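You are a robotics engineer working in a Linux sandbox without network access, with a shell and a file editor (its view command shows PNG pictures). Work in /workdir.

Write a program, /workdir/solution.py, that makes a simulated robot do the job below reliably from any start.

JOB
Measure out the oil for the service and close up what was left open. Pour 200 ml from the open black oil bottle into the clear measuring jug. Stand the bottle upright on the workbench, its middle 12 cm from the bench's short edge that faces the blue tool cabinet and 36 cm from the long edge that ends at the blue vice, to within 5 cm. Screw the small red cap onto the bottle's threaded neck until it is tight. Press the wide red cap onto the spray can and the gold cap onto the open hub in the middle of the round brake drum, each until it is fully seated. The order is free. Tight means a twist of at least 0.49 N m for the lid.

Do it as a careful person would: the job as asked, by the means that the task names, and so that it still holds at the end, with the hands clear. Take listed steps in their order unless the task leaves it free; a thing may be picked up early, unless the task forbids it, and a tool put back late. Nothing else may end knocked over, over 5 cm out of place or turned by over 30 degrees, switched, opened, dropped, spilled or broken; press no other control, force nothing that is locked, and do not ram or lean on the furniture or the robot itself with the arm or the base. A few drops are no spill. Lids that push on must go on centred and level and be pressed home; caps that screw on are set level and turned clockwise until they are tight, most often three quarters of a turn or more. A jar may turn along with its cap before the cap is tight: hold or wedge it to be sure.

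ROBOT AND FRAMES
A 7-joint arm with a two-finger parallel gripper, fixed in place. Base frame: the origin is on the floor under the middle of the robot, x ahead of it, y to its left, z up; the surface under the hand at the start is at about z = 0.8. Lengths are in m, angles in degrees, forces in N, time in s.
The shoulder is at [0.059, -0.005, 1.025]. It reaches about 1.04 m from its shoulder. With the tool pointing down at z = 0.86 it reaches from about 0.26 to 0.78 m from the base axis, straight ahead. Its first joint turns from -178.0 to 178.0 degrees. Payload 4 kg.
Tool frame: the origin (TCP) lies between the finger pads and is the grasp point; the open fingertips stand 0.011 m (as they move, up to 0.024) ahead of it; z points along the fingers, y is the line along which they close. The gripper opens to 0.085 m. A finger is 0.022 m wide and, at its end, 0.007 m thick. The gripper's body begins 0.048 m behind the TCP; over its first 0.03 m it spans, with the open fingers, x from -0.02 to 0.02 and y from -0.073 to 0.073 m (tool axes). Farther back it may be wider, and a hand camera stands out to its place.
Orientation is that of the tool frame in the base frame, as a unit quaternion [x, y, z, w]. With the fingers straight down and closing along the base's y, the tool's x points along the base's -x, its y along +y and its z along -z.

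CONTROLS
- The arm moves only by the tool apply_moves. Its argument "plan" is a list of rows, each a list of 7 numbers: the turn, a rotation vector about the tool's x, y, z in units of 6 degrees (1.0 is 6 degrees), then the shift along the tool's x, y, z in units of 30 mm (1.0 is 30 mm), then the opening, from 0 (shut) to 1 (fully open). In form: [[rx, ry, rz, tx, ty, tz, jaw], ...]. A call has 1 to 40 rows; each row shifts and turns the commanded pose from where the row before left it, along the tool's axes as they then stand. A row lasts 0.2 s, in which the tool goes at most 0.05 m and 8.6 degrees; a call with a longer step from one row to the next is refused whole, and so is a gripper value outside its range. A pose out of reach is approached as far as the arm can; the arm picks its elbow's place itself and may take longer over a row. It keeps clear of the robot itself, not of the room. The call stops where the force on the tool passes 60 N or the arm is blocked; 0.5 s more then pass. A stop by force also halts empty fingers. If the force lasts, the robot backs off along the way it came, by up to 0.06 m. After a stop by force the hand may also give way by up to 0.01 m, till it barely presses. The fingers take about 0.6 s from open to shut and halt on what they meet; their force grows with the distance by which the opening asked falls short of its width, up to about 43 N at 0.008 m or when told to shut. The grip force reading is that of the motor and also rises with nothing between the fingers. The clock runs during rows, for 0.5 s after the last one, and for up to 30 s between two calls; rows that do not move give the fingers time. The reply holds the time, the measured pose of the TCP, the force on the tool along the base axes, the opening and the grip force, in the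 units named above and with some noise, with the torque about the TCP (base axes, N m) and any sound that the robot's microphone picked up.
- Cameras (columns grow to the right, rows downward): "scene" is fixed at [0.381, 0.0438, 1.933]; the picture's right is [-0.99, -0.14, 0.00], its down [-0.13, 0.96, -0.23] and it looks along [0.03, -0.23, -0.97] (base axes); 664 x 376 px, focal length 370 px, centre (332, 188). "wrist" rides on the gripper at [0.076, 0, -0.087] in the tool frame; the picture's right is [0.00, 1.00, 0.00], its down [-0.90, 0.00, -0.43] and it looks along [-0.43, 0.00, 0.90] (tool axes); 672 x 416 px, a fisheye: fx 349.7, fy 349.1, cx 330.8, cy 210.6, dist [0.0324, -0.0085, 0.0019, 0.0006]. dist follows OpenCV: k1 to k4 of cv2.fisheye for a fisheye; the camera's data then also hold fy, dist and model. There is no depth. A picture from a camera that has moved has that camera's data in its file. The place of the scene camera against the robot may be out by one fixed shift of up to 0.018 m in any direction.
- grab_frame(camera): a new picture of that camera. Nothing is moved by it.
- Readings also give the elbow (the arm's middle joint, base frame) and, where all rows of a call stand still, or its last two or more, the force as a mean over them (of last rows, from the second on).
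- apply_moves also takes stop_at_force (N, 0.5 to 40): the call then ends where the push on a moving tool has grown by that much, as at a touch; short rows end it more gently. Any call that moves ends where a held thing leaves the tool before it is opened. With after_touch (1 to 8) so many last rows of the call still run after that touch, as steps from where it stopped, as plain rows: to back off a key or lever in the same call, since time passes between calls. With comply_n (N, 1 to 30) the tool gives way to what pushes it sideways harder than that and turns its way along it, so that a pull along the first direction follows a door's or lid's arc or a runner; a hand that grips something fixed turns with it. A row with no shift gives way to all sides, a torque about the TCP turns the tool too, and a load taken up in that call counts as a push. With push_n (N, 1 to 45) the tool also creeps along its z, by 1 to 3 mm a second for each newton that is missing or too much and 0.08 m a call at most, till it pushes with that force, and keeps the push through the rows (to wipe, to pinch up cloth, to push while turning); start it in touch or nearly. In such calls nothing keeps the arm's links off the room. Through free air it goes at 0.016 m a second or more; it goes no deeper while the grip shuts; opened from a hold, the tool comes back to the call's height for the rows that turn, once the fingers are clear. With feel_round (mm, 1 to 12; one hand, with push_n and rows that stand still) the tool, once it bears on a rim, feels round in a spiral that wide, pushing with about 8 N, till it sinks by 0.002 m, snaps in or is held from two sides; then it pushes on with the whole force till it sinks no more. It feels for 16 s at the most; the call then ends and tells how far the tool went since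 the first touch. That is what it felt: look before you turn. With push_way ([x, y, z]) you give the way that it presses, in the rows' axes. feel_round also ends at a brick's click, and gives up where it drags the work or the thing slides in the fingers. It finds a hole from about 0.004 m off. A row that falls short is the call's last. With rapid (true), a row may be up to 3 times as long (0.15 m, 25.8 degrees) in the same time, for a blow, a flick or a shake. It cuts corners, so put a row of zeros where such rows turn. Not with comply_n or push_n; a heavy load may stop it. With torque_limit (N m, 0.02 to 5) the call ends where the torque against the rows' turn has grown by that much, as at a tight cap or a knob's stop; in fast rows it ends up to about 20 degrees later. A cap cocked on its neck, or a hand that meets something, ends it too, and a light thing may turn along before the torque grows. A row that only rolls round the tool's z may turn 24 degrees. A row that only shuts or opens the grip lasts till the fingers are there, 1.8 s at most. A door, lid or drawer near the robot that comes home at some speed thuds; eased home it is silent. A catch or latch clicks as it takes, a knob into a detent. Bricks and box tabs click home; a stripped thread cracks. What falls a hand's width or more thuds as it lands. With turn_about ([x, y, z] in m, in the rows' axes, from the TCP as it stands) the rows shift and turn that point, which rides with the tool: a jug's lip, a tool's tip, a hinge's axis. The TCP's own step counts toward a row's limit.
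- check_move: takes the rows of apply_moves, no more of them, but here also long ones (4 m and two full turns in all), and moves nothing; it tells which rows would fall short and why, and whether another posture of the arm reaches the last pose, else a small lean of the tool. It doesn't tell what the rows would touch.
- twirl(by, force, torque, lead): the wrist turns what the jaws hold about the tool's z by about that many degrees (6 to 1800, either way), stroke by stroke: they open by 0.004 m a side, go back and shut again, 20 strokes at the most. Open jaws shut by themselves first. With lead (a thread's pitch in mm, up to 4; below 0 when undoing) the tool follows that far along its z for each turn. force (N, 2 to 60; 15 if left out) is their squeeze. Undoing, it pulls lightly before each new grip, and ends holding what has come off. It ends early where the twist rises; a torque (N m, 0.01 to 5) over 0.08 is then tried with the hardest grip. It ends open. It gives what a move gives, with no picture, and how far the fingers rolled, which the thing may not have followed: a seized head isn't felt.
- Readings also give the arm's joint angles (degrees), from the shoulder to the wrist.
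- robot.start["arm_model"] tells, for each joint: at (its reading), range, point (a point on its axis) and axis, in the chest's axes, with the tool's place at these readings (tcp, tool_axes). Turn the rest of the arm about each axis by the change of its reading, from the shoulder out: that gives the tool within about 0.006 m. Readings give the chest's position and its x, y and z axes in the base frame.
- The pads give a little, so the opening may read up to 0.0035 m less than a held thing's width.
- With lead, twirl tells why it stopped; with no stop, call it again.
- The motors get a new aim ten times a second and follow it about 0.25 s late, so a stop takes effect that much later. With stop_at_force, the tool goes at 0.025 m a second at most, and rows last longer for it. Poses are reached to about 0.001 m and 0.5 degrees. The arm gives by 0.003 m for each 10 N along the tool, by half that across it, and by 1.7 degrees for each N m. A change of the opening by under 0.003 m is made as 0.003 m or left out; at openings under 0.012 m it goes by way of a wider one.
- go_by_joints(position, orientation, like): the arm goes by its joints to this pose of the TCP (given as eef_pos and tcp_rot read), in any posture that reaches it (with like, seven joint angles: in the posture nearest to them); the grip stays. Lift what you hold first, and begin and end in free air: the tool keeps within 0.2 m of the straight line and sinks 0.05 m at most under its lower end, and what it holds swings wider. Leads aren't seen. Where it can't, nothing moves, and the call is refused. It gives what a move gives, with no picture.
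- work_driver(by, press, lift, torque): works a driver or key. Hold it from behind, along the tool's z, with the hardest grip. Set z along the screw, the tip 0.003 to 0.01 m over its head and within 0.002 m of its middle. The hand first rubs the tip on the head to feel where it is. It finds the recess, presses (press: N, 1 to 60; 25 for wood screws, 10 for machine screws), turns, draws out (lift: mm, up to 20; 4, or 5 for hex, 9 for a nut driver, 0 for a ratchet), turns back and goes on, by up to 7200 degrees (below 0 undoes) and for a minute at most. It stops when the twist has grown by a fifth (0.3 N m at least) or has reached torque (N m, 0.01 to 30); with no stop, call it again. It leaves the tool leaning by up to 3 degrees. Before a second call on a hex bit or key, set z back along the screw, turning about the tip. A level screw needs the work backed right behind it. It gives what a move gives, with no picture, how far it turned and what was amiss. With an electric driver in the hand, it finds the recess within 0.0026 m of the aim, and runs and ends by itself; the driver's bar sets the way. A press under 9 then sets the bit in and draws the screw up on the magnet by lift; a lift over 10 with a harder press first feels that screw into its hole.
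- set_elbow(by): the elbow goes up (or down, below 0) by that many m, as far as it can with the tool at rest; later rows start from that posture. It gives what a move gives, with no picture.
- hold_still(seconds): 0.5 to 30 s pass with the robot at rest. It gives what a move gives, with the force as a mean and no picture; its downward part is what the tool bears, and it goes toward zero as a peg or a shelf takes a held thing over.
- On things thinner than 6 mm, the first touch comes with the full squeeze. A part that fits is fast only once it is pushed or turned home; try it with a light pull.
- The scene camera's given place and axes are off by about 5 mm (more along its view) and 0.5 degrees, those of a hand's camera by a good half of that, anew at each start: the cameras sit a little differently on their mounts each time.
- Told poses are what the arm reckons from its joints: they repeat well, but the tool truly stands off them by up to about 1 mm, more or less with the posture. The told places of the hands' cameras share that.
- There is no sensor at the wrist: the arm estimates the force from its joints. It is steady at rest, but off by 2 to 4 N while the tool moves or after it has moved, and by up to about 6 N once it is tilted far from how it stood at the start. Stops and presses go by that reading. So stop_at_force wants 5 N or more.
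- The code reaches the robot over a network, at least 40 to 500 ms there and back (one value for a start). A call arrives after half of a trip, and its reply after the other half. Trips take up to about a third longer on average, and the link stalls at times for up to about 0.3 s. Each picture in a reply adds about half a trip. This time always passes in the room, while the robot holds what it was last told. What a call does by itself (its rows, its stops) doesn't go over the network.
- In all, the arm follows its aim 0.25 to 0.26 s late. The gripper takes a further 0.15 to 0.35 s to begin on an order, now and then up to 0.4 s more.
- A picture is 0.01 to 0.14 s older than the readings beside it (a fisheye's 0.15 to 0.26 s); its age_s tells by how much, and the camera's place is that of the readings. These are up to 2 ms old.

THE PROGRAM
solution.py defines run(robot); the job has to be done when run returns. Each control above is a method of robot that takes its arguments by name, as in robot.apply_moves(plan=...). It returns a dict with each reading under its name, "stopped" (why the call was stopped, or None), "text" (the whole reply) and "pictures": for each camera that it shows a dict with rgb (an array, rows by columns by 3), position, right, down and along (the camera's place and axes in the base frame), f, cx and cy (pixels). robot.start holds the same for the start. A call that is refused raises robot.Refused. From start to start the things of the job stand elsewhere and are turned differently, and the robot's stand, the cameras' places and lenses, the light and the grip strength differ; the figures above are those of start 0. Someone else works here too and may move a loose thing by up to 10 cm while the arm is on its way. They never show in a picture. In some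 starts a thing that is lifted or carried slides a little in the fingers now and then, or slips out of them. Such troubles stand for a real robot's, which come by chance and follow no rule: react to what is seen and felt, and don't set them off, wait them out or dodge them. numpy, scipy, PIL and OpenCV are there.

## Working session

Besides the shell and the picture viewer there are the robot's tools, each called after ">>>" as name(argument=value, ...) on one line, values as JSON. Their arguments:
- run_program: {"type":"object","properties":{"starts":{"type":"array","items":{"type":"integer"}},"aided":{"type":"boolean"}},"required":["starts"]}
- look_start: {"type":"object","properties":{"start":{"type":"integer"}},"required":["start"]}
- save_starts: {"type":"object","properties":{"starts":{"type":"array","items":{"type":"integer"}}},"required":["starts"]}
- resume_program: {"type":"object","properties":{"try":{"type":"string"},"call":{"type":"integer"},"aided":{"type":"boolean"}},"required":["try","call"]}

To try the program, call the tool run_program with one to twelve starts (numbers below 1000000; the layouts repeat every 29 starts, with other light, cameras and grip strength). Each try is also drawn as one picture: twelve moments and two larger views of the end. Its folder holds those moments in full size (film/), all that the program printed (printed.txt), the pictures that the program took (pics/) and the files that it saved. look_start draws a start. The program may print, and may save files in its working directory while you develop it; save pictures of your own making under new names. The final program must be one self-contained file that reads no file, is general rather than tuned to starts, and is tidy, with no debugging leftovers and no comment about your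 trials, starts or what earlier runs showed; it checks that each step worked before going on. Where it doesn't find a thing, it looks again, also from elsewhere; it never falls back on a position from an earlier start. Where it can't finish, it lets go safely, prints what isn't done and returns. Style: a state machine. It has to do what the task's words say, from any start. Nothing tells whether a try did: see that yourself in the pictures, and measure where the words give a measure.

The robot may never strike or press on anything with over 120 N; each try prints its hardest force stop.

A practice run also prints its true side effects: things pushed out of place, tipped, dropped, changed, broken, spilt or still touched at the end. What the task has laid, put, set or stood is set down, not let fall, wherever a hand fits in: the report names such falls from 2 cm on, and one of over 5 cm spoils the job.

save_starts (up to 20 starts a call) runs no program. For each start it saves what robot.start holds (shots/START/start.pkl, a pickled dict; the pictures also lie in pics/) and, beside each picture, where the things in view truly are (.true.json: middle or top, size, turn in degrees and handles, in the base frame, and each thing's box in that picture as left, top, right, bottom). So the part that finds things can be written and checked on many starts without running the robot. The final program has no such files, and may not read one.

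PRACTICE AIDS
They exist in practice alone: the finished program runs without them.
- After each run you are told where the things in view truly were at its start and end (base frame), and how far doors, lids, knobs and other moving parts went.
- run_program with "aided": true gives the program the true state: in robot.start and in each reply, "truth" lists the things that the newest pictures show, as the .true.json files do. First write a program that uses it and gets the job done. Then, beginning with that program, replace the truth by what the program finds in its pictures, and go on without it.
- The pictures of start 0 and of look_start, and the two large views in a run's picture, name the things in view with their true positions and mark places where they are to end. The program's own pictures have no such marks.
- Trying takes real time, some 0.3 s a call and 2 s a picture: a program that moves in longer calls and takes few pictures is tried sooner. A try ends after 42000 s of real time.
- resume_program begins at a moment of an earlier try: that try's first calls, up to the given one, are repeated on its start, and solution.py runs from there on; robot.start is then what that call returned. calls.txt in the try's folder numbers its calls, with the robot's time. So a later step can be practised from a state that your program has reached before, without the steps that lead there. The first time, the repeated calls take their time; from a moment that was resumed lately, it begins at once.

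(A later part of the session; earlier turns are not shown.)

>>> run_program(starts=[604,300,13,6,17,23], aided=true)

```text
start 604: the program ran to its end; ended at 242 s after 132 calls; force stops 0; side effects: none; picture: runs/056_start604/film.png
truly, at the start (base frame, m): motor oil bottle middle [0.366, 0.453, 0.911], turned 7.0 degrees; measuring jug middle [0.557, 0.437, 0.872], turned 167.0 degrees; workbench top top [0.6, 0.38, 0.8], turned 180.0 degrees; penetrating oil can middle [0.798, 0.398, 0.881], turned 86.0 degrees; brake drum middle [0.719, -0.003, 0.834], turned -87.0 degrees; vice jaw middle [0.29, -0.05, 0.87], slid to -0.0 (shut 0.0, open 0.08); vice screw bar middle [0.215, -0.05, 0.846], turned to -0.0 degrees (shut 0.0, open 200.0); lid middle [0.48, 0.06, 0.811], turned 180.0 degrees; spark plug middle [0.54, 0.17, 0.843], turned -166.0 degrees; grease cap middle [0.58, -0.06, 0.815], turned 180.0 degrees
truly, at the end (base frame, m): motor oil bottle middle [0.366, 0.453, 0.911], turned 7.0 degrees; measuring jug middle [0.557, 0.437, 0.872], turned 167.0 degrees; workbench top top [0.6, 0.38, 0.8], turned 180.0 degrees; penetrating oil can middle [0.8, 0.398, 0.881], turned 86.0 degrees; brake drum middle [0.719, -0.003, 0.834], turned -87.0 degrees; lid middle [0.8, 0.398, 0.953], turned -166.0 degrees; thick extension bar middle [0.872, 0.322, 0.807], turned -168.0 degrees; spark plug middle [0.54, 0.17, 0.843], turned -166.0 degrees; steel parts dish middle [0.77, 0.53, 0.821], turned 180.0 degrees
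truly, parts that move: vice jaw slides from 0 (shut) to 80 (open) mm: -0 at the start, -0 to -0 on the way, -0 at the end; vice screw bar turns from 0 (shut) to 200 (open) degrees: -0 at the start, -0 to -0 on the way, -0 at the end; first side latch turns from 0 (shut) to 80 (open) degrees: 55 at the start, 55 to 55 on the way, 55 at the end

start 300: the program ran to its end; ended at 432 s after 224 calls; force stops 0; side effects: none; picture: runs/056_start300/film.png
truly, at the start (base frame, m): motor oil bottle middle [0.53, -0.061, 0.911], turned -132.0 degrees; measuring jug middle [0.569, -0.258, 0.872], turned 135.0 degrees; workbench top top [0.622, -0.297, 0.8], turned 135.0 degrees; penetrating oil can middle [0.661, -0.373, 0.881], turned 111.0 degrees; brake drum middle [0.482, -0.654, 0.834], turned -135.0 degrees; spark plug middle [0.431, -0.403, 0.843], turned 149.0 degrees; mower cylinder head middle [0.431, -0.403, 0.818], turned 149.0 degrees; lid middle [0.311, -0.438, 0.811], turned 135.0 degrees; vice jaw middle [0.099, -0.382, 0.87], slid to -0.0 (shut 0.0, open 0.08)
truly, at the end (base frame, m): motor oil bottle middle [0.53, -0.061, 0.911], turned -132.0 degrees; measuring jug middle [0.569, -0.258, 0.872], turned 135.0 degrees; workbench top top [0.622, -0.297, 0.8], turned 135.0 degrees; penetrating oil can middle [0.66, -0.372, 0.881], turned 110.0 degrees; brake drum middle [0.482, -0.654, 0.834], turned -135.0 degrees; lid middle [0.66, -0.372, 0.953], turned 1.0 degrees; spark plug middle [0.431, -0.403, 0.843], turned 149.0 degrees; mower cylinder head middle [0.431, -0.403, 0.818], turned 149.0 degrees
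truly, parts that move: vice jaw slides from 0 (shut) to 80 (open) mm: -0 at the start, -0 to -0 on the way, -0 at the end; vice screw bar turns from 0 (shut) to 200 (open) degrees: -0 at the start, -0 to -0 on the way, -0 at the end; first side latch turns from 0 (shut) to 80 (open) degrees: 55 at the start, 55 to 55 on the way, 55 at the end
take_cap: a move fell short: stopped in row 4: the held thing left the tool; the commanded pose is now the measured one

start 13: the program ran to its end; ended at 390 s after 219 calls; force stops 0; side effects: none; picture: runs/056_start13/film.png
truly, at the start (base frame, m): motor oil bottle middle [0.454, 0.113, 0.911], turned 89.0 degrees; measuring jug middle [0.663, 0.249, 0.872], turned 51.0 degrees; workbench top top [0.7, 0.18, 0.8], turned 180.0 degrees; penetrating oil can middle [0.86, 0.123, 0.881], turned -113.0 degrees; brake drum middle [0.879, -0.184, 0.834], turned 78.0 degrees; spark plug middle [0.64, -0.03, 0.843], turned -166.0 degrees; mower cylinder head middle [0.64, -0.03, 0.818], turned -166.0 degrees
truly, at the end (base frame, m): motor oil bottle middle [0.454, 0.113, 0.911], turned 89.0 degrees; measuring jug middle [0.663, 0.249, 0.872], turned 51.0 degrees; workbench top top [0.7, 0.18, 0.8], turned 180.0 degrees; penetrating oil can middle [0.861, 0.119, 0.881], turned -112.0 degrees; brake drum middle [0.879, -0.184, 0.834], turned 78.0 degrees; grease cap middle [0.879, -0.184, 0.875], turned 78.0 degrees; wheel nut middle [0.852, -0.142, 0.856], turned 78.0 degrees; wheel nut middle [0.837, -0.212, 0.856], turned 78.0 degrees; wheel nut middle [0.921, -0.157, 0.856], turned 78.0 degrees; wheel nut middle [0.906, -0.226, 0.856], turned 78.0 degrees; spark plug middle [0.64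, -0.03, 0.843], turned -166.0 degrees; lid middle [0.861, 0.119, 0.953], turned -174.0 degrees; lid middle [0.58, -0.14, 0.811], turned 180.0 degrees; mower cylinder head middle [0.64, -0.03, 0.818], turned -166.0 degrees; first side latch middle [1.031, -0.104, 0.835], turned to 55.0 degrees (shut 0.0, open 80.0)
truly, parts that move: vice jaw slides from 0 (shut) to 80 (open) mm: -0 at the start, -0 to -0 on the way, -0 at the end; vice screw bar turns from 0 (shut) to 200 (open) degrees: -0 at the start, -0 to -0 on the way, -0 at the end; first side latch turns from 0 (shut) to 80 (open) degrees: 55 at the start, 55 to 55 on the way, 55 at the end; second front latch turns from 0 (shut) to 80 (open) degrees: 55 at the start, 55 to 55 on the way, 55 at the end
set_cap: the arm was stopped on its way: the held thing left the tool; the commanded pose is now the measured one
set_cap: the gold cap does not go onto its seat

start 6: the program ran to its end; ended at 417 s after 219 calls; force stops 0; side effects: none; picture: runs/056_start6/film.png
truly, at the start (base frame, m): motor oil bottle middle [0.261, 0.075, 0.911], turned 87.0 degrees; measuring jug middle [0.482, 0.264, 0.872], turned 87.0 degrees; workbench top top [0.55, 0.23, 0.8], turned 180.0 degrees; penetrating oil can middle [0.638, 0.161, 0.881], turned -61.0 degrees; brake drum middle [0.803, -0.208, 0.834], turned 177.0 degrees; vice jaw middle [0.239, -0.2, 0.87], slid to -0.0 (shut 0.0, open 0.08); vice screw bar middle [0.165, -0.2, 0.846], turned to -0.0 degrees (shut 0.0, open 200.0); grease cap middle [0.53, -0.21, 0.815], turned 180.0 degrees; lid middle [0.43, -0.09, 0.811], turned 180.0 degrees
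truly, at the end (base frame, m): motor oil bottle middle [0.261, 0.075, 0.911], turned 87.0 degrees; measuring jug middle [0.482, 0.264, 0.872], turned 87.0 degrees; workbench top top [0.55, 0.23, 0.8], turned 180.0 degrees; penetrating oil can middle [0.638, 0.16, 0.881], turned -61.0 degrees; brake drum middle [0.803, -0.208, 0.834], turned 177.0 degrees; lid middle [0.638, 0.16, 0.953], turned -127.0 degrees; spark plug middle [0.49, 0.02, 0.843], turned -166.0 degrees; mower cylinder head middle [0.49, 0.02, 0.818], turned -166.0 degrees
truly, parts that move: vice jaw slides from 0 (shut) to 80 (open) mm: -0 at the start, -0 to -0 on the way, -0 at the end; vice screw bar turns from 0 (shut) to 200 (open) degrees: -0 at the start, -0 to -0 on the way, -0 at the end; first side latch turns from 0 (shut) to 80 (open) degrees: 55 at the start, 55 to 55 on the way, 55 at the end; second front latch turns from 0 (shut) to 80 (open) degrees: 55 at the start, 55 to 55 on the way, 55 at the end
check_cap: the wide cap is not where it was

start 17: the program ran to its end; ended at 242 s after 132 calls; force stops 0; side effects: none; picture: runs/056_start17/film.png
truly, at the start (base frame, m): motor oil bottle middle [0.533, -0.255, 0.911], turned 0.0 degrees; measuring jug middle [0.699, -0.554, 0.872], turned 1.0 degrees; workbench top top [0.63, -0.55, 0.8], turned 90.0 degrees; penetrating oil can middle [0.545, -0.561, 0.881], turned -45.0 degrees; brake drum middle [0.259, -0.733, 0.834], turned -154.0 degrees; vice jaw middle [0.2, -0.239, 0.87], slid to -0.0 (shut 0.0, open 0.08); vice screw bar middle [0.2, -0.165, 0.846], turned to -0.0 degrees (shut 0.0, open 200.0)
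truly, at the end (base frame, m): motor oil bottle middle [0.533, -0.255, 0.911], turned 0.0 degrees; measuring jug middle [0.699, -0.554, 0.872], turned 1.0 degrees; workbench top top [0.63, -0.55, 0.8], turned 90.0 degrees; penetrating oil can middle [0.543, -0.559, 0.881], turned -44.0 degrees; brake drum middle [0.259, -0.733, 0.834], turned -154.0 degrees; lid middle [0.543, -0.559, 0.953], turned 103.0 degrees; spark plug middle [0.42, -0.49, 0.843], turned 104.0 degrees; mower cylinder head middle [0.42, -0.49, 0.818], turned 104.0 degrees; lid middle [0.31, -0.43, 0.811], turned 90.0 degrees; wheel nut middle [0.275, -0.686, 0.856], turned -154.0 degrees
truly, parts that move: vice jaw slides from 0 (shut) to 80 (open) mm: -0 at the start, -0 to -0 on the way, -0 at the end; vice screw bar turns from 0 (shut) to 200 (open) degrees: -0 at the start, -0 to -0 on the way, -0 at the end; first side latch turns from 0 (shut) to 80 (open) degrees: 55 at the start, 55 to 55 on the way, 55 at the end; second front latch turns from 0 (shut) to 80 (open) degrees: 55 at the start, 55 to 55 on the way, 55 at the end

start 23: the program ran to its end; ended at 1114 s after 596 calls; force stops 0; side effects: brake drum/cap tipped; picture: runs/056_start23/film.png
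truly, at the start (base frame, m): motor oil bottle middle [0.374, 0.316, 0.911], turned 173.0 degrees; measuring jug middle [0.408, 0.463, 0.872], turned 75.0 degrees; workbench top top [0.65, 0.43, 0.8], turned 180.0 degrees; penetrating oil can middle [0.63, 0.366, 0.881], turned -18.0 degrees; brake drum middle [0.807, -0.001, 0.834], turned 135.0 degrees; spark plug middle [0.59, 0.22, 0.843], turned -166.0 degrees; vice jaw middle [0.34, 0.0, 0.87], slid to -0.0 (shut 0.0, open 0.08); lid middle [0.53, 0.11, 0.811], turned 180.0 degrees; mower cylinder head middle [0.59, 0.22, 0.818], turned -166.0 degrees; vice screw bar middle [0.265, 0.0, 0.846], turned to -0.0 degrees (shut 0.0, open 200.0)
truly, at the end (base frame, m): motor oil bottle middle [0.374, 0.316, 0.911], turned 173.0 degrees; measuring jug middle [0.408, 0.463, 0.872], turned 75.0 degrees; workbench top top [0.65, 0.43, 0.8], turned 180.0 degrees; penetrating oil can middle [0.629, 0.367, 0.881], turned -20.0 degrees; brake drum middle [0.807, -0.001, 0.834], turned 135.0 degrees; vice jaw middle [0.34, 0.0, 0.87], slid to -0.0 (shut 0.0, open 0.08)
truly, parts that move: vice jaw slides from 0 (shut) to 80 (open) mm: -0 at the start, -0 to -0 on the way, -0 at the end; vice screw bar turns from 0 (shut) to 200 (open) degrees: -0 at the start, -0 to -0 on the way, -0 at the end; first side latch turns from 0 (shut) to 80 (open) degrees: 55 at the start, 55 to 55 on the way, 55 at the end; second front latch turns from 0 (shut) to 80 (open) degrees: 55 at the start, 55 to 55 on the way, 55 at the end
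set_cap: the gold cap does not go onto its seat
set_cap: the arm was stopped on its way: the held thing left the tool; the commanded pose is now the measured one
take_cap: a move fell short: stopped in row 4: the held thing left the tool; the commanded pose is now the measured one
fetch_cap: a move fell short: stopped in row 4: the held thing left the tool; the commanded pose is now the measured one
take_cap: the fingers don't hold the gold cap
fetch_cap: the hand can't get at the gold cap
fetch_cap: the hand can't get at the gold cap
fetch_cap: the hand can't get at the gold cap
Not done: the gold cap is not pressed home on the hub
```

```bash
cd /workdir; for s in 604 300 13 6 17; do echo == $s; grep -E "EXP|TROUBLE|MOVED|end:|snap|#[0-9]+ (fetch|survey)" runs/056_start$s/log.txt | cut -c1-170; done
```

```text
== 604
   0.0 #0 survey survey (real 0)
  67.6   EXP gold cap offset 0.0 at 0 -> True, 2 calls z-home 0.2 true tilt 0 true z 0.877 off [0. 0.] seat tilt 0 w 0.0495 lean 1 
  93.4 #55 fetch_cap gold cap (real 122)
 167.0   EXP gold cap offset 0.0 at 0 -> True, 2 calls z-home 1.0 true tilt 0 true z 0.877 off [0. 0.] seat tilt 0 w 0.0495 lean 1 
 167.0    #89 apply_moves {'push_n': 24} [0.7189, -0.0039, 0.8911] F [5.9, -0.5, 22.7] w 0.0495 heard: snap
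 208.9   EXP wide cap offset 4.0 at 40 -> True, 2 calls z-home 2.9 true tilt 1 true z 0.955 off [0. 0.] seat tilt 0 w 0.0648 lean 33 
 229.1    #125 apply_moves {'push_n': 25} [0.7931, 0.3937, 1.001] F [3.4, 1.4, 24.6] w 0.0 heard: snap
 241.5 end: calls 132 real 308 s todo [] failures {}
== 300
   0.0 #0 survey survey (real 0)
  64.6   EXP gold cap offset 0.0 at 0 -> True, 2 calls z-home 1.8 true tilt 0 true z 0.877 off [0. 0.] seat tilt 0 w 0.0497 lean 25 
  88.9 #53 fetch_cap gold cap (real 112)
 153.7   EXP gold cap offset 0.0 at 0 -> True, 2 calls z-home 2.1 true tilt 0 true z 0.877 off [0. 0.] seat tilt 0 w 0.0497 lean 25 
 174.8    #96 apply_moves {'push_n': 25} [0.4796, -0.6522, 0.9176] F [3.7, -3.4, 24.2] w 0.0 heard: snap
 204.5 TROUBLE a move fell short: stopped in row 4: the held thing left the tool; the commanded pose is now the measured one
 209.9 #116 survey wide cap (real 259)
 243.8 #138 fetch_cap wide cap (real 293)
 280.9 #156 fetch_cap wide cap (real 335)
 318.9 #172 fetch_cap wide cap (real 370)
 395.1   EXP wide cap offset 4.0 at 144 -> True, 2 calls z-home 1.6 true tilt 0 true z 0.955 off [-1. -1.] seat tilt 1 w 0.066 lean 15 
 417.4    #217 apply_moves {'push_n': 25} [0.6612, -0.3735, 1.0021] F [5.2, -2.8, 24.1] w 0.0 heard: snap
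 431.4 end: calls 224 real 477 s todo [] failures {'wide cap': 1}
== 13
   0.0 #0 survey survey (real 0)
  57.1 TROUBLE the arm was stopped on its way: the held thing left the tool; the commanded pose is now the measured one
  63.0 #34 survey gold cap (real 80)
 121.6    MOVED can [0.86, 0.123, 0.881] (t=120.5) -> [0.861, 0.119, 0.881] yaw -111.0 tilt 0
 127.3   EXP wide cap offset 4.0 at 299 -> True, 2 calls z-home 2.4 true tilt 2 true z 0.955 off [0. 0.] seat tilt 0 w 0.0648 lean 33 
 148.9    #84 apply_moves {'push_n': 25} [0.8517, 0.1174, 1.0007] F [4.7, -1.2, 23.9] w 0.0 heard: snap
 187.8   EXP gold cap offset 0.0 at 0 -> True, 2 calls z-home 1.2 true tilt 0 true z 0.877 off [0. 0.] seat tilt 0 w 0.0496 lean 34 
 210.6 #126 fetch_cap gold cap (real 254)
 292.6   EXP gold cap offset 0.0 at 0 -> TROUBLE, 3 calls z-home 3.6 true tilt 1 true z 0.877 off [0. 0.] seat tilt 0 w 0.0492 lean 33 
 292.6 TROUBLE the gold cap does not go onto its seat
 317.7 #175 survey gold cap (real 387)
 377.4   EXP gold cap offset 0.0 at 0 -> True, 2 calls z-home 1.9 true tilt 0 true z 0.877 off [0. 0.] seat tilt 0 w 0.0496 lean 35 
 377.4    #212 apply_moves {'push_n': 24} [0.8741, -0.1826, 0.8937] F [3.3, -2.4, 20.8] w 0.0496 heard: snap
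 390.2 end: calls 219 real 458 s todo [] failures {'gold cap': 2}
== 6
   0.0 #0 survey survey (real 0)
  67.0   EXP gold cap offset 0.0 at 0 -> True, 2 calls z-home 0.3 true tilt 0 true z 0.877 off [0. 0.] seat tilt 0 w 0.0495 lean 26 
  91.1 #53 fetch_cap gold cap (real 113)
 158.0   EXP gold cap offset 0.0 at 0 -> True, 2 calls z-home -0.0 true tilt 0 true z 0.877 off [0. 0.] seat tilt 0 w 0.0492 lean 15 
 158.0    #86 apply_moves {'push_n': 24} [0.801, -0.2086, 0.8928] F [2.6, -0.7, 22.2] w 0.0495 heard: snap
 202.5   EXP wide cap offset 4.0 at 225 -> True, 2 calls z-home 1.1 true tilt 1 true z 0.954 off [-2.  0.] seat tilt 0 w 0.066 lean 1 
 230.3 TROUBLE the wide cap is not where it was
 235.7 #129 survey wide cap (real 292)
 298.3 #164 fetch_cap wide cap (real 348)
 383.1   EXP wide cap offset 0.0 at 0 -> True, 2 calls z-home 0.7 true tilt 0 true z 0.954 off [ 0. -1.] seat tilt 0 w 0.0657 lean 1 
 403.1    #212 apply_moves {'push_n': 15} [0.6356, 0.1588, 0.9989] F [0.5, 0.7, 15.7] w 0.0 heard: snap
 417.2 end: calls 219 real 462 s todo [] failures {'wide cap': 2}
== 17
   0.0 #0 survey survey (real 0)
  81.0   EXP gold cap offset 0.0 at 0 -> True, 3 calls z-home 0.6 true tilt 1 true z 0.877 off [-1. -1.] seat tilt 0 w 0.0496 lean 19 
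 103.4 #54 fetch_cap gold cap (real 158)
 166.4   EXP gold cap offset 0.0 at 0 -> True, 2 calls z-home 0.9 true tilt 1 true z 0.877 off [0. 0.] seat tilt 0 w 0.0496 lean 16 
 166.4    #87 apply_moves {'push_n': 24} [0.2585, -0.7329, 0.8944] F [0.5, -1.2, 22.1] w 0.0496 heard: snap
 208.4   EXP wide cap offset 4.0 at 144 -> True, 2 calls z-home 0.3 true tilt 1 true z 0.955 off [-1.  1.] seat tilt 0 w 0.0653 lean 24 
 230.3    #125 apply_moves {'push_n': 35} [0.5397, -0.5583, 1.0018] F [-0.4, 0.4, 3.7] w 0.0 heard: snap|stopped in row 12: the arm was blocked; the commanded pose is now
 242.4 end: calls 132 real 335 s todo [] failures {}
```

```bash
cd /workdir; cut -c1-175 runs/056_start23/log.txt | grep -v "choose" | head -150
```

```text
   0.0 #0 survey survey (real 0)
  27.5   v06 survey {'drum': [0.806, -0.001], 'bottle': [0.374, 0.316], 'jug': [0.403, 0.448], 'can': [0.63, 0.366], 'wide cap': [0.83, 0.259], 'gold cap': [0.629, -0.01], 'sm
  27.5 #18 take_cap gold cap (real 37)
  40.5   v07 spot gold cap moved 0.2 q [1.07 1.07 0.18 0.21 0.13] tilt 0 err [-1.   0.3] true tilt 0
  46.2   v08 spot gold cap moved 1.0 q [1.12 1.12 0.15 0.11 0.1 ] tilt 0 err [-0.6 -0.7] true tilt 0
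  54.0      take ['gold cap'] -> 35 w 0.0495 33.6 z 0.8847 lean 15
  54.0 #28 set_cap gold cap (real 62)
  59.1   v09 refit gold cap [-0.5  0.5  0.8] 0.7 w 0.0495 err [1.  1.1 0.9] tilt 0 model 0.7
  59.1   v09 spot drum moved 1.2 q [1.02 1.02 0.08 0.07 0.07] tilt 0 err [-1. -1.] true tilt 0
  62.1    #35 apply_moves {'stop_at_force': 7} [0.8069, -0.0013, 0.8989] F [0.4, -0.8, 2.3] w 0.0492 stopped in row 10: the force on the tool changed by as much as was asked; 
  64.8    #36 apply_moves {'push_n': 10, 'feel_round': 6} [0.8057, -0.002, 0.8991] F [1.7, -0.4, 1.5] w 0.0492 the tool went since the first touch: [-0.0012, -0.0005, 0.0003]|
  73.9   EXP gold cap offset 0.0 at 0 -> TROUBLE, 3 calls z-home 3.6 true tilt 1 true z 0.877 off [-1. -0.] seat tilt 0 w 0.0492 lean 18 
  73.9 TROUBLE the gold cap does not go onto its seat
  73.9 #38 recover gold cap (real 98)
  76.5   v11 refit gold cap [-1.  -0.3  2.4] 1.3 w 0.0492 err [1.3 1.  0.9] tilt 1 model 1.1
  80.2 #44 put_down gold cap (real 108)
  85.8    #47 apply_moves {'stop_at_force': 7} [0.5901, -0.02, 0.8376] F [1.1, 0.5, 1.8] w 0.0492 stopped in row 13: the force on the tool changed by as much as was asked; the
  90.3      set_down ['gold cap'] ->  w 0.0851 0.0 z 0.8376 lean 17
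  97.0 #52 survey gold cap (real 128)
 120.7   v17 survey {'drum': [0.806, -0.001], 'bottle': [0.373, 0.316], 'jug': [0.402, 0.449], 'can': [0.63, 0.366], 'wide cap': [0.83, 0.26], 'gold cap': [0.589, -0.019], 'sm
 120.7 #70 take_cap wide cap (real 156)
 130.2   v18 spot wide cap moved 0.4 q [1.3  1.3  0.16 0.01 0.15] tilt 0 err [-0.4 -0.7] true tilt 0
 135.6   v19 spot wide cap moved 0.2 q [1.39 1.39 0.05 0.11 0.16] tilt 0 err [-0.4 -1. ] true tilt 0
 143.9      take ['wide cap'] -> 60 w 0.0604 15.1 z 0.8838 lean 25
 143.9 #80 set_cap wide cap (real 178)
 143.9    #81 go_by_joints {} [0.7424, 0.267, 1.0312] F [2.4, -0.6, 2.1] w 0.0564 heard: thud|stopped: the held thing left the tool; the commanded pose is now the measured one
 146.3 TROUBLE the arm was stopped on its way: the held thing left the tool; the commanded pose is now the measured one
 146.3 #81 recover wide cap (real 182)
 151.6 #85 survey wide cap (real 186)
 176.8   v25 survey {'drum': [0.806, -0.001], 'bottle': [0.373, 0.316], 'jug': [0.402, 0.449], 'can': [0.63, 0.366], 'wide cap': [0.832, 0.26], 'gold cap': [0.59, -0.019], 'sm
 176.8 #104 take_cap gold cap (real 215)
 187.3   v26 spot gold cap moved 0.2 q [1.05 1.05 0.2  0.24 0.18] tilt 0 err [-1.4  0.7] true tilt 0
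 187.3   v26 spot gold cap moved 0.0 q [1.05 1.05 0.2  0.24 0.18] tilt 0 err [-1.4  0.7] true tilt 0
 193.2   v27 spot gold cap moved 0.9 q [1.05 1.05 0.14 0.11 0.09] tilt 0 err [-0.9 -0. ] true tilt 0
 199.3    #114 apply_moves {} [0.59, -0.0201, 0.8856] F [0.9, -0.3, -0.4] w 0.0376 stopped in row 4: the held thing left the tool; the commanded pose is now the measured one
 200.7 TROUBLE a move fell short: stopped in row 4: the held thing left the tool; the commanded pose is now the measured one
 200.7 #114 recover gold cap (real 236)
 206.5 #118 survey gold cap (real 241)
 227.7    MOVED gold cap [0.591, -0.02, 0.815] (t=187.3) -> [0.523, -0.064, 0.815] yaw 71.0 tilt 180
 230.8   v33 survey {'drum': [0.806, -0.001], 'bottle': [0.373, 0.316], 'jug': [0.402, 0.449], 'can': [0.63, 0.365], 'wide cap': [0.832, 0.26], 'gold cap': [0.523, -0.066], 's
 230.8 #136 take_cap wide cap (real 267)
 240.3   v34 spot wide cap moved 1.5 q [1.36 1.36 0.82 0.1  0.19] tilt 0 [0.8305 0.2595 0.8   ]
 240.3   v34 spot wide cap moved 2.4 q [1.22 1.22 0.1  0.07 0.13] tilt 180 [0.8283 0.2587 0.846 ]
 240.3 #139 fetch_cap wide cap (real 275)
 247.0   v35 spot wide cap moved 0.7 q [1.14 1.14 0.1  0.03 0.08] tilt 180 [0.829  0.2587 0.846 ]
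 255.5      take ['wide cap', np.float64(0.0)] -> 405 w 0.0604 14.8 z 0.878 lean 55
 255.5 #146 put_down wide cap (real 290)
 264.8    #151 apply_moves {'stop_at_force': 7} [0.4396, 0.1836, 0.8406] F [-0.6, 0.6, 2.8] w 0.0601 stopped in row 11: the force on the tool changed by as much as was asked; 
 269.0      set_down ['wide cap'] ->  w 0.0851 0.1 z 0.8407 lean 35
 271.8 #153 take_cap wide cap (real 311)
 278.2   v36 spot wide cap moved 2.2 q [1.3  0.65 1.3  0.32 0.37] tilt 90 err [-1.4 -0.4] true tilt 90
 278.2 #157 fetch_cap wide cap (real 316)
 287.7   v37 spot wide cap moved 0.3 q [1.41 1.41 0.76 0.27 0.25] tilt 90 err [-1.7 -0.3] true tilt 90
 296.6      take ['wide cap', np.float64(0.0)] -> 12 w 0.0597 14.5 z 0.8882 lean 0
 296.6 #165 put_down wide cap (real 333)
 303.4    #169 apply_moves {'stop_at_force': 7} [0.6132, 0.0238, 0.8384] F [0.1, 1.2, 2.3] w 0.0597 stopped in row 13: the force on the tool changed by as much as was asked; t
 307.9      set_down ['wide cap'] ->  w 0.0848 0.1 z 0.8384 lean 0
 310.7 #171 take_cap wide cap (real 350)
 316.1   v38 spot wide cap moved 0.3 q [1.32 0.67 1.32 0.19 0.35] tilt 90 err [-1.7  0. ] true tilt 90
 316.1 #174 fetch_cap wide cap (real 354)
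 322.4   v39 spot wide cap moved 0.5 q [1.34 1.34 0.55 0.51 0.15] tilt 90 err [-1.4 -0.3] true tilt 90
 331.5      take ['wide cap', np.float64(0.0)] -> 15 w 0.0597 15.4 z 0.8876 lean 45
 331.5 #181 put_down wide cap (real 369)
 341.0    #186 apply_moves {'stop_at_force': 7} [0.6633, 0.1146, 0.8292] F [0.0, 1.3, 2.8] w 0.0597 stopped in row 12: the force on the tool changed by as much as was asked; t
 345.6      set_down ['wide cap'] ->  w 0.0851 0.0 z 0.8291 lean 45
 348.4 #188 take_cap wide cap (real 390)
 354.9   v40 spot wide cap moved 0.9 q [1.26 1.25 0.78 0.28 0.31] tilt 0 err [-0.4 -0. ] true tilt 0
 354.9   v40 spot wide cap moved 0.1 q [1.25 1.25 0.16 0.13 0.27] tilt 0 err [-0.4  0.1] true tilt 0
 361.8   v41 spot wide cap moved 0.3 q [1.35 1.35 0.14 0.13 0.09] tilt 0 err [-0.7  0.3] true tilt 0
 370.1      take ['wide cap'] -> 32 w 0.0604 15.3 z 0.8824 lean 15
 370.1 #198 set_cap wide cap (real 408)
 375.2   v42 refit wide cap [0.1 0.5 0.1] 1.3 w 0.0604 err [ 0.6  1.  -0.7] tilt 0 model 1.1
 375.2   v42 spot can moved 0.5 q [0.57 0.57 0.18 0.05 0.03] tilt 0 err [-0.7 -0.9] true tilt 0
 378.3    #205 apply_moves {'stop_at_force': 7} [0.6304, 0.3673, 0.9634] F [0.0, -1.3, 0.6] w 0.0647 stopped in row 20: the force on the tool changed by as much as was asked; 
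 384.1   EXP wide cap offset 4.0 at 119 -> True, 2 calls z-home 0.2 true tilt 1 true z 0.955 off [-0. -1.] seat tilt 1 w 0.0647 lean 14 
 384.1    #208 apply_moves {'push_n': 14} [0.6298, 0.3665, 0.9626] F [4.1, 0.2, 13.6] w 0.0647 
 391.6 #211 check_cap wide cap (real 435)
 396.3   v44 spot wide cap moved 2.4 q [1.39 0.51 0.51 0.14 0.33] tilt 0 err [-0.7  0.3] true tilt 0
 396.3 #214 press_cap wide cap (real 439)
 403.0    #218 apply_moves {'push_n': 15} [0.6282, 0.3671, 1.0016] F [0.2, 1.4, 15.3] w 0.0 
 406.0    #219 apply_moves {'push_n': 25} [0.6294, 0.3673, 1.0011] F [5.2, 2.2, 24.3] w 0.0 heard: snap
 413.2 #222 check_cap wide cap (real 454)
 417.3   v45 spot wide cap moved 0.6 q [1.39 0.51 0.51 0.49 0.39] tilt 0 err [-0.6 -0.3] true tilt 0
 417.3 #225 take_cap gold cap (real 457)
 424.6   v46 spot gold cap moved 2.5 q [1.09 1.09 0.21 0.23 0.19] tilt 0 err [ 2.  -2.5] true tilt 180
 424.6   v46 spot gold cap moved 3.6 q [1.18 1.18 0.21 0.25 0.15] tilt 180 err [-0.9 -0.4] true tilt 180
 424.6 #228 fetch_cap gold cap (real 463)
 437.9   v47 spot gold cap moved 0.8 q [0.88 0.88 0.22 0.24 0.2 ] tilt 180 err [-0.8  0.5] true tilt 180
 445.6      take ['gold cap', np.float64(0.0)] -> 19 w 0.0561 34.4 z 0.8823 lean 52
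 445.6 #237 put_down gold cap (real 480)
 445.6    REFUSED go_by_joints it found no way there; nothing moved
 445.6    REFUSED go_by_joints it found no way there; nothing moved
 447.5    REFUSED go_by_joints it found no way there; nothing moved
 447.5    REFUSED go_by_joints it found no way there; nothing moved
 447.5    REFUSED go_by_joints it found no way there; nothing moved
 469.5 #253 take_cap gold cap (real 506)
 479.4   v48 spot gold cap moved 58.4 q [0.08 0.83 0.21 0.19 0.19] tilt 0 err [2.9 1.8] true tilt 180
 479.4   v48 spot gold cap moved 4.0 q [0.97 0.97 0.21 0.31 0.14] tilt 180 err [-0.7  0.2] true tilt 180
 479.4 #259 fetch_cap gold cap (real 513)
 491.1   v49 spot gold cap moved 1.1 q [0.95 0.95 0.18 0.07 0.18] tilt 180 err [-0.4  1.2] true tilt 180
 498.9      take ['gold cap', np.float64(0.0)] -> 20 w 0.0561 34.8 z 0.8818 lean 52
 498.9 #267 put_down gold cap (real 530)
 498.9    REFUSED go_by_joints it found no way there; nothing moved
 517.2 #274 take_cap gold cap (real 550)
 522.4   v50 spot gold cap moved 65.3 q [0.06 0.79 0.18 0.18 0.21] tilt 0 err [2.6 3.3] true tilt 180
 522.4   v50 spot gold cap moved 3.9 q [0.93 0.93 0.2  0.21 0.23] tilt 180 err [-0.   0.4] true tilt 180
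 522.4 #277 fetch_cap gold cap (real 554)
 537.0   v51 spot gold cap moved 1.1 q [0.92 0.44 0.08 0.11 0.13] tilt 180 err [-1.   0.7] true tilt 180
 544.8      take ['gold cap', np.float64(0.0)] -> 18 w 0.0561 34.5 z 0.8832 lean 52
 544.8 #285 put_down gold cap (real 572)
 544.8    REFUSED go_by_joints it found no way there; nothing moved
 544.8    REFUSED go_by_joints it found no way there; nothing moved
 546.7    REFUSED go_by_joints it found no way there; nothing moved
 546.7    REFUSED go_by_joints it found no way there; nothing moved
 566.7 #299 take_cap gold cap (real 595)
 576.5   v52 spot gold cap moved 58.1 q [0.06 0.76 0.11 0.34 0.26] tilt 0 err [3.6 2.5] true tilt 180
 576.5   v52 spot gold cap moved 3.9 q [0.93 0.93 0.35 0.31 0.14] tilt 180 err [0.2 0.7] true tilt 180
 576.5 #305 fetch_cap gold cap (real 602)
 587.4   v53 spot gold cap moved 0.9 q [0.96 0.96 0.19 0.18 0.31] tilt 180 err [-0.4  1.4] true tilt 180
 593.6    #314 apply_moves {} [0.6601, 0.123, 0.8824] F [1.3, 0.4, 1.6] w 0.0043 stopped in row 4: the held thing left the tool; the commanded pose is now the measured one
 595.4 TROUBLE a move fell short: stopped in row 4: the held thing left the tool; the commanded pose is now the measured one
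 595.4 #314 recover gold cap (real 619)
 600.9 #318 survey gold cap (real 624)
 627.1   v59 survey {'drum': [0.806, -0.001], 'bottle': [0.373, 0.316], 'jug': [0.402, 0.448], 'gold cap': [0.671, 0.133], 'small cap': [0.529, 0.11]} missed []
 627.1 #337 take_cap gold cap (real 650)
 636.1   v60 spot gold cap moved 2.7 q [0.91 0.91 0.37 0.16 0.14] tilt 0 [0.6735 0.1337 0.8   ]
 636.1   v60 spot gold cap moved 3.1 q [1.02 1.02 0.37 0.14 0.14] tilt 180 [0.6704 0.1336 0.83  ]
 636.1 #340 fetch_cap gold cap (real 656)
 647.0   v61 spot gold cap moved 0.9 q [0.97 0.97 0.22 0.15 0.32] tilt 180 [0.6709 0.1343 0.83  ]
 654.8      take ['gold cap', np.float64(0.0)] -> 20 w 0.0561 34.3 z 0.8834 lean 52
 654.8 #348 put_down gold cap (real 674)
 672.9 #354 take_cap gold cap (real 696)
 679.2   v62 spot gold cap moved 66.7 q [0.08 0.87 0.19 0.2  0.17] tilt 0 err [1.7 3.3] true tilt 176
 679.2   v62 spot gold cap moved 3.7 q [0.97 0.97 0.3  0.2  0.13] tilt 180 err [-0.3  0.2] true tilt 176
 679.2 #358 fetch_cap gold cap (real 701)
 690.4   v63 spot gold cap moved 0.6 q [0.82 0.82 0.13 0.07 0.16] tilt 180 err [-0.9  0.2] true tilt 176
 698.3      take ['gold cap', np.float64(0.0)] -> 16 w 0.0561 34.2 z 0.8831 lean 52
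 698.3 #365 put_down gold cap (real 717)
 698.3    REFUSED go_by_joints it found no way there; nothing moved
 698.3    REFUSED go_by_joints it found no way there; nothing moved
 700.2    REFUSED go_by_joints it found no way there; nothing moved
 700.2    REFUSED go_by_joints it found no way there; nothing moved
 700.2    REFUSED go_by_joints it found no way there; nothing moved
 700.2    REFUSED go_by_joints it found no way there; nothing moved
 702.3    REFUSED go_by_joints it found no way there; nothing moved
 702.3    REFUSED go_by_joints it found no way there; nothing moved
 702.3    REFUSED go_by_joints it found no way there; nothing moved
 702.3    REFUSED go_by_joints it found no way there; nothing moved
 702.3    REFUSED go_by_joints it found no way there; nothing moved
 728.8 #390 take_cap gold cap (real 754)
```

```bash
cd /workdir; for f in runs/0[345]*/log.txt; do awk -v f=$f '/take \[.gold cap., np/{t=$0; getline; n=0} t&&/spot gold cap/{n++; if(n==2||$0!~/moved [0-9]{2}\./){print f, substr(t,1,100), "=>", $NF, $(NF-1), $(NF-2), $6; t=""}}' $f; done | sed 's/np.float64//;s/runs\///;s/\/log.txt//' | cut -c1-170; sed -n '150,230p' runs/056_start23/log.txt | cut -c1-150 | grep -v REFUSED | tail -32
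```

```text
044_start0  253.1      take ['gold cap', (0.03)] -> 108 w 0.0491 40.9 z 0.9357 lean 21 => 0 tilt true moved
044_start0  573.8      take ['gold cap', (0.03)] -> 97 w 0.0491 41.3 z 0.9488 lean 24 => 0 tilt true moved
044_start13  254.1      take ['gold cap', (0.03)] -> 155 w 0.0557 31.1 z 0.9348 lean 45 => 0 tilt true moved
051_start2  251.0      take ['gold cap', (0.03)] -> 72 w 0.0492 38.2 z 0.9381 lean 66 => 0 tilt true moved
056_start13  231.9      take ['gold cap', (0.03)] -> 130 w 0.0492 30.3 z 0.9382 lean 35 => 0 tilt true moved
056_start17  126.3      take ['gold cap', (0.03)] -> 103 w 0.0524 42.7 z 0.9414 lean 20 => 0 tilt true moved
056_start23  445.6      take ['gold cap', (0.0)] -> 19 w 0.0561 34.4 z 0.8823 lean 52 => 180 tilt true moved
056_start23  498.9      take ['gold cap', (0.0)] -> 20 w 0.0561 34.8 z 0.8818 lean 52 => 180 tilt true moved
056_start23  544.8      take ['gold cap', (0.0)] -> 18 w 0.0561 34.5 z 0.8832 lean 52 => 180 tilt true moved
056_start23  654.8      take ['gold cap', (0.0)] -> 20 w 0.0561 34.3 z 0.8834 lean 52 => 176 tilt true moved
056_start23  698.3      take ['gold cap', (0.0)] -> 16 w 0.0561 34.2 z 0.8831 lean 52 => 173 tilt true moved
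056_start23  758.9      take ['gold cap', (0.0)] -> 18 w 0.0561 34.4 z 0.8824 lean 52 => 180 tilt true moved
056_start23  870.7      take ['gold cap', (0.0)] -> 22 w 0.0561 34.5 z 0.8823 lean 52 => 180 tilt true moved
056_start23  913.6      take ['gold cap', (0.0)] -> 17 w 0.0561 34.4 z 0.8815 lean 52 => 175 tilt true moved
056_start23  963.0      take ['gold cap', (0.0)] -> 427 w 0.0561 34.8 z 0.8786 lean 68 => 180 tilt true moved
056_start300  113.4      take ['gold cap', (0.03)] -> 104 w 0.0497 27.0 z 0.9407 lean 20 => 0 tilt true moved
056_start6  116.0      take ['gold cap', (0.03)] -> 334 w 0.0495 30.2 z 0.9408 lean 20 => 0 tilt true moved
056_start604  118.6      take ['gold cap', (0.03)] -> 83 w 0.0495 35.4 z 0.9423 lean 1 => 0 tilt true moved
 939.5 #497 take_cap gold cap (real 950)
 945.9   v79 spot gold cap moved 58.0 q [0.06 0.8  0.17 0.16 0.23] tilt 0 err [1.1 2.1] true tilt 175
 945.9   v79 spot gold cap moved 4.0 q [0.92 0.92 0.21 0.2  0.15] tilt 180 err [-1.5 -0.8] true tilt 175
 945.9 #501 fetch_cap gold cap (real 955)
 955.0   v80 spot gold cap moved 0.6 q [0.97 0.97 0.14 0.13 0.1 ] tilt 180 err [-1.2 -1.3] true tilt 175
 963.0      take ['gold cap', np.float64(0.0)] -> 427 w 0.0561 34.8 z 0.8786 lean 68
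 963.0 #508 put_down gold cap (real 971)
 986.8 #519 take_cap gold cap (real 997)
 993.2   v81 spot gold cap moved 84.3 q [0.08 0.78 0.13 0.36 0.15] tilt 0 err [2.8 2.8] true tilt 180
 993.2   v81 spot gold cap moved 4.8 q [0.88 0.88 0.35 0.14 0.11] tilt 180 err [-1.3  0.2] true tilt 180
 993.2 #523 fetch_cap gold cap (real 1002)
 993.2 TROUBLE the hand can't get at the gold cap
 993.2 #523 recover gold cap (real 1003)
1000.7 #527 survey gold cap (real 1008)
1027.1   v87 survey {'drum': [0.806, -0.001], 'bottle': [0.373, 0.316], 'jug': [0.402, 0.449], 'gold cap': [0.687, 0.167], 'small cap': [0.53, 0.11]} 
1027.1 #545 choose survey (real 1032)
1027.1 #545 take_cap gold cap (real 1032)
1035.7   v88 spot gold cap moved 1.7 q [0.87 0.87 0.36 0.11 0.23] tilt 0 err [2.1 1.4] true tilt 180
1035.7   v88 spot gold cap moved 3.3 q [1.02 1.02 0.38 0.13 0.3 ] tilt 180 err [-1.1  0.4] true tilt 180
1035.7 #548 fetch_cap gold cap (real 1038)
1035.7 TROUBLE the hand can't get at the gold cap
1035.7 #548 recover gold cap (real 1039)
1042.3 #552 survey gold cap (real 1043)
1068.5   v94 survey {'drum': [0.806, -0.001], 'bottle': [0.373, 0.316], 'jug': [0.402, 0.449], 'gold cap': [0.687, 0.167], 'small cap': [0.529, 0.11]}
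1068.5 #570 choose survey (real 1066)
1068.5 #570 take_cap gold cap (real 1066)
1077.0   v95 spot gold cap moved 2.1 q [0.92 0.92 0.3  0.24 0.16] tilt 0 err [2.3 1.1] true tilt 180
1077.0   v95 spot gold cap moved 3.3 q [1.03 1.03 0.32 0.29 0.14] tilt 180 err [-0.9  0.5] true tilt 180
1077.0 #573 fetch_cap gold cap (real 1072)
1077.0 TROUBLE the hand can't get at the gold cap
1077.0 #573 recover gold cap (real 1073)
1083.6 #577 survey gold cap (real 1077)
```

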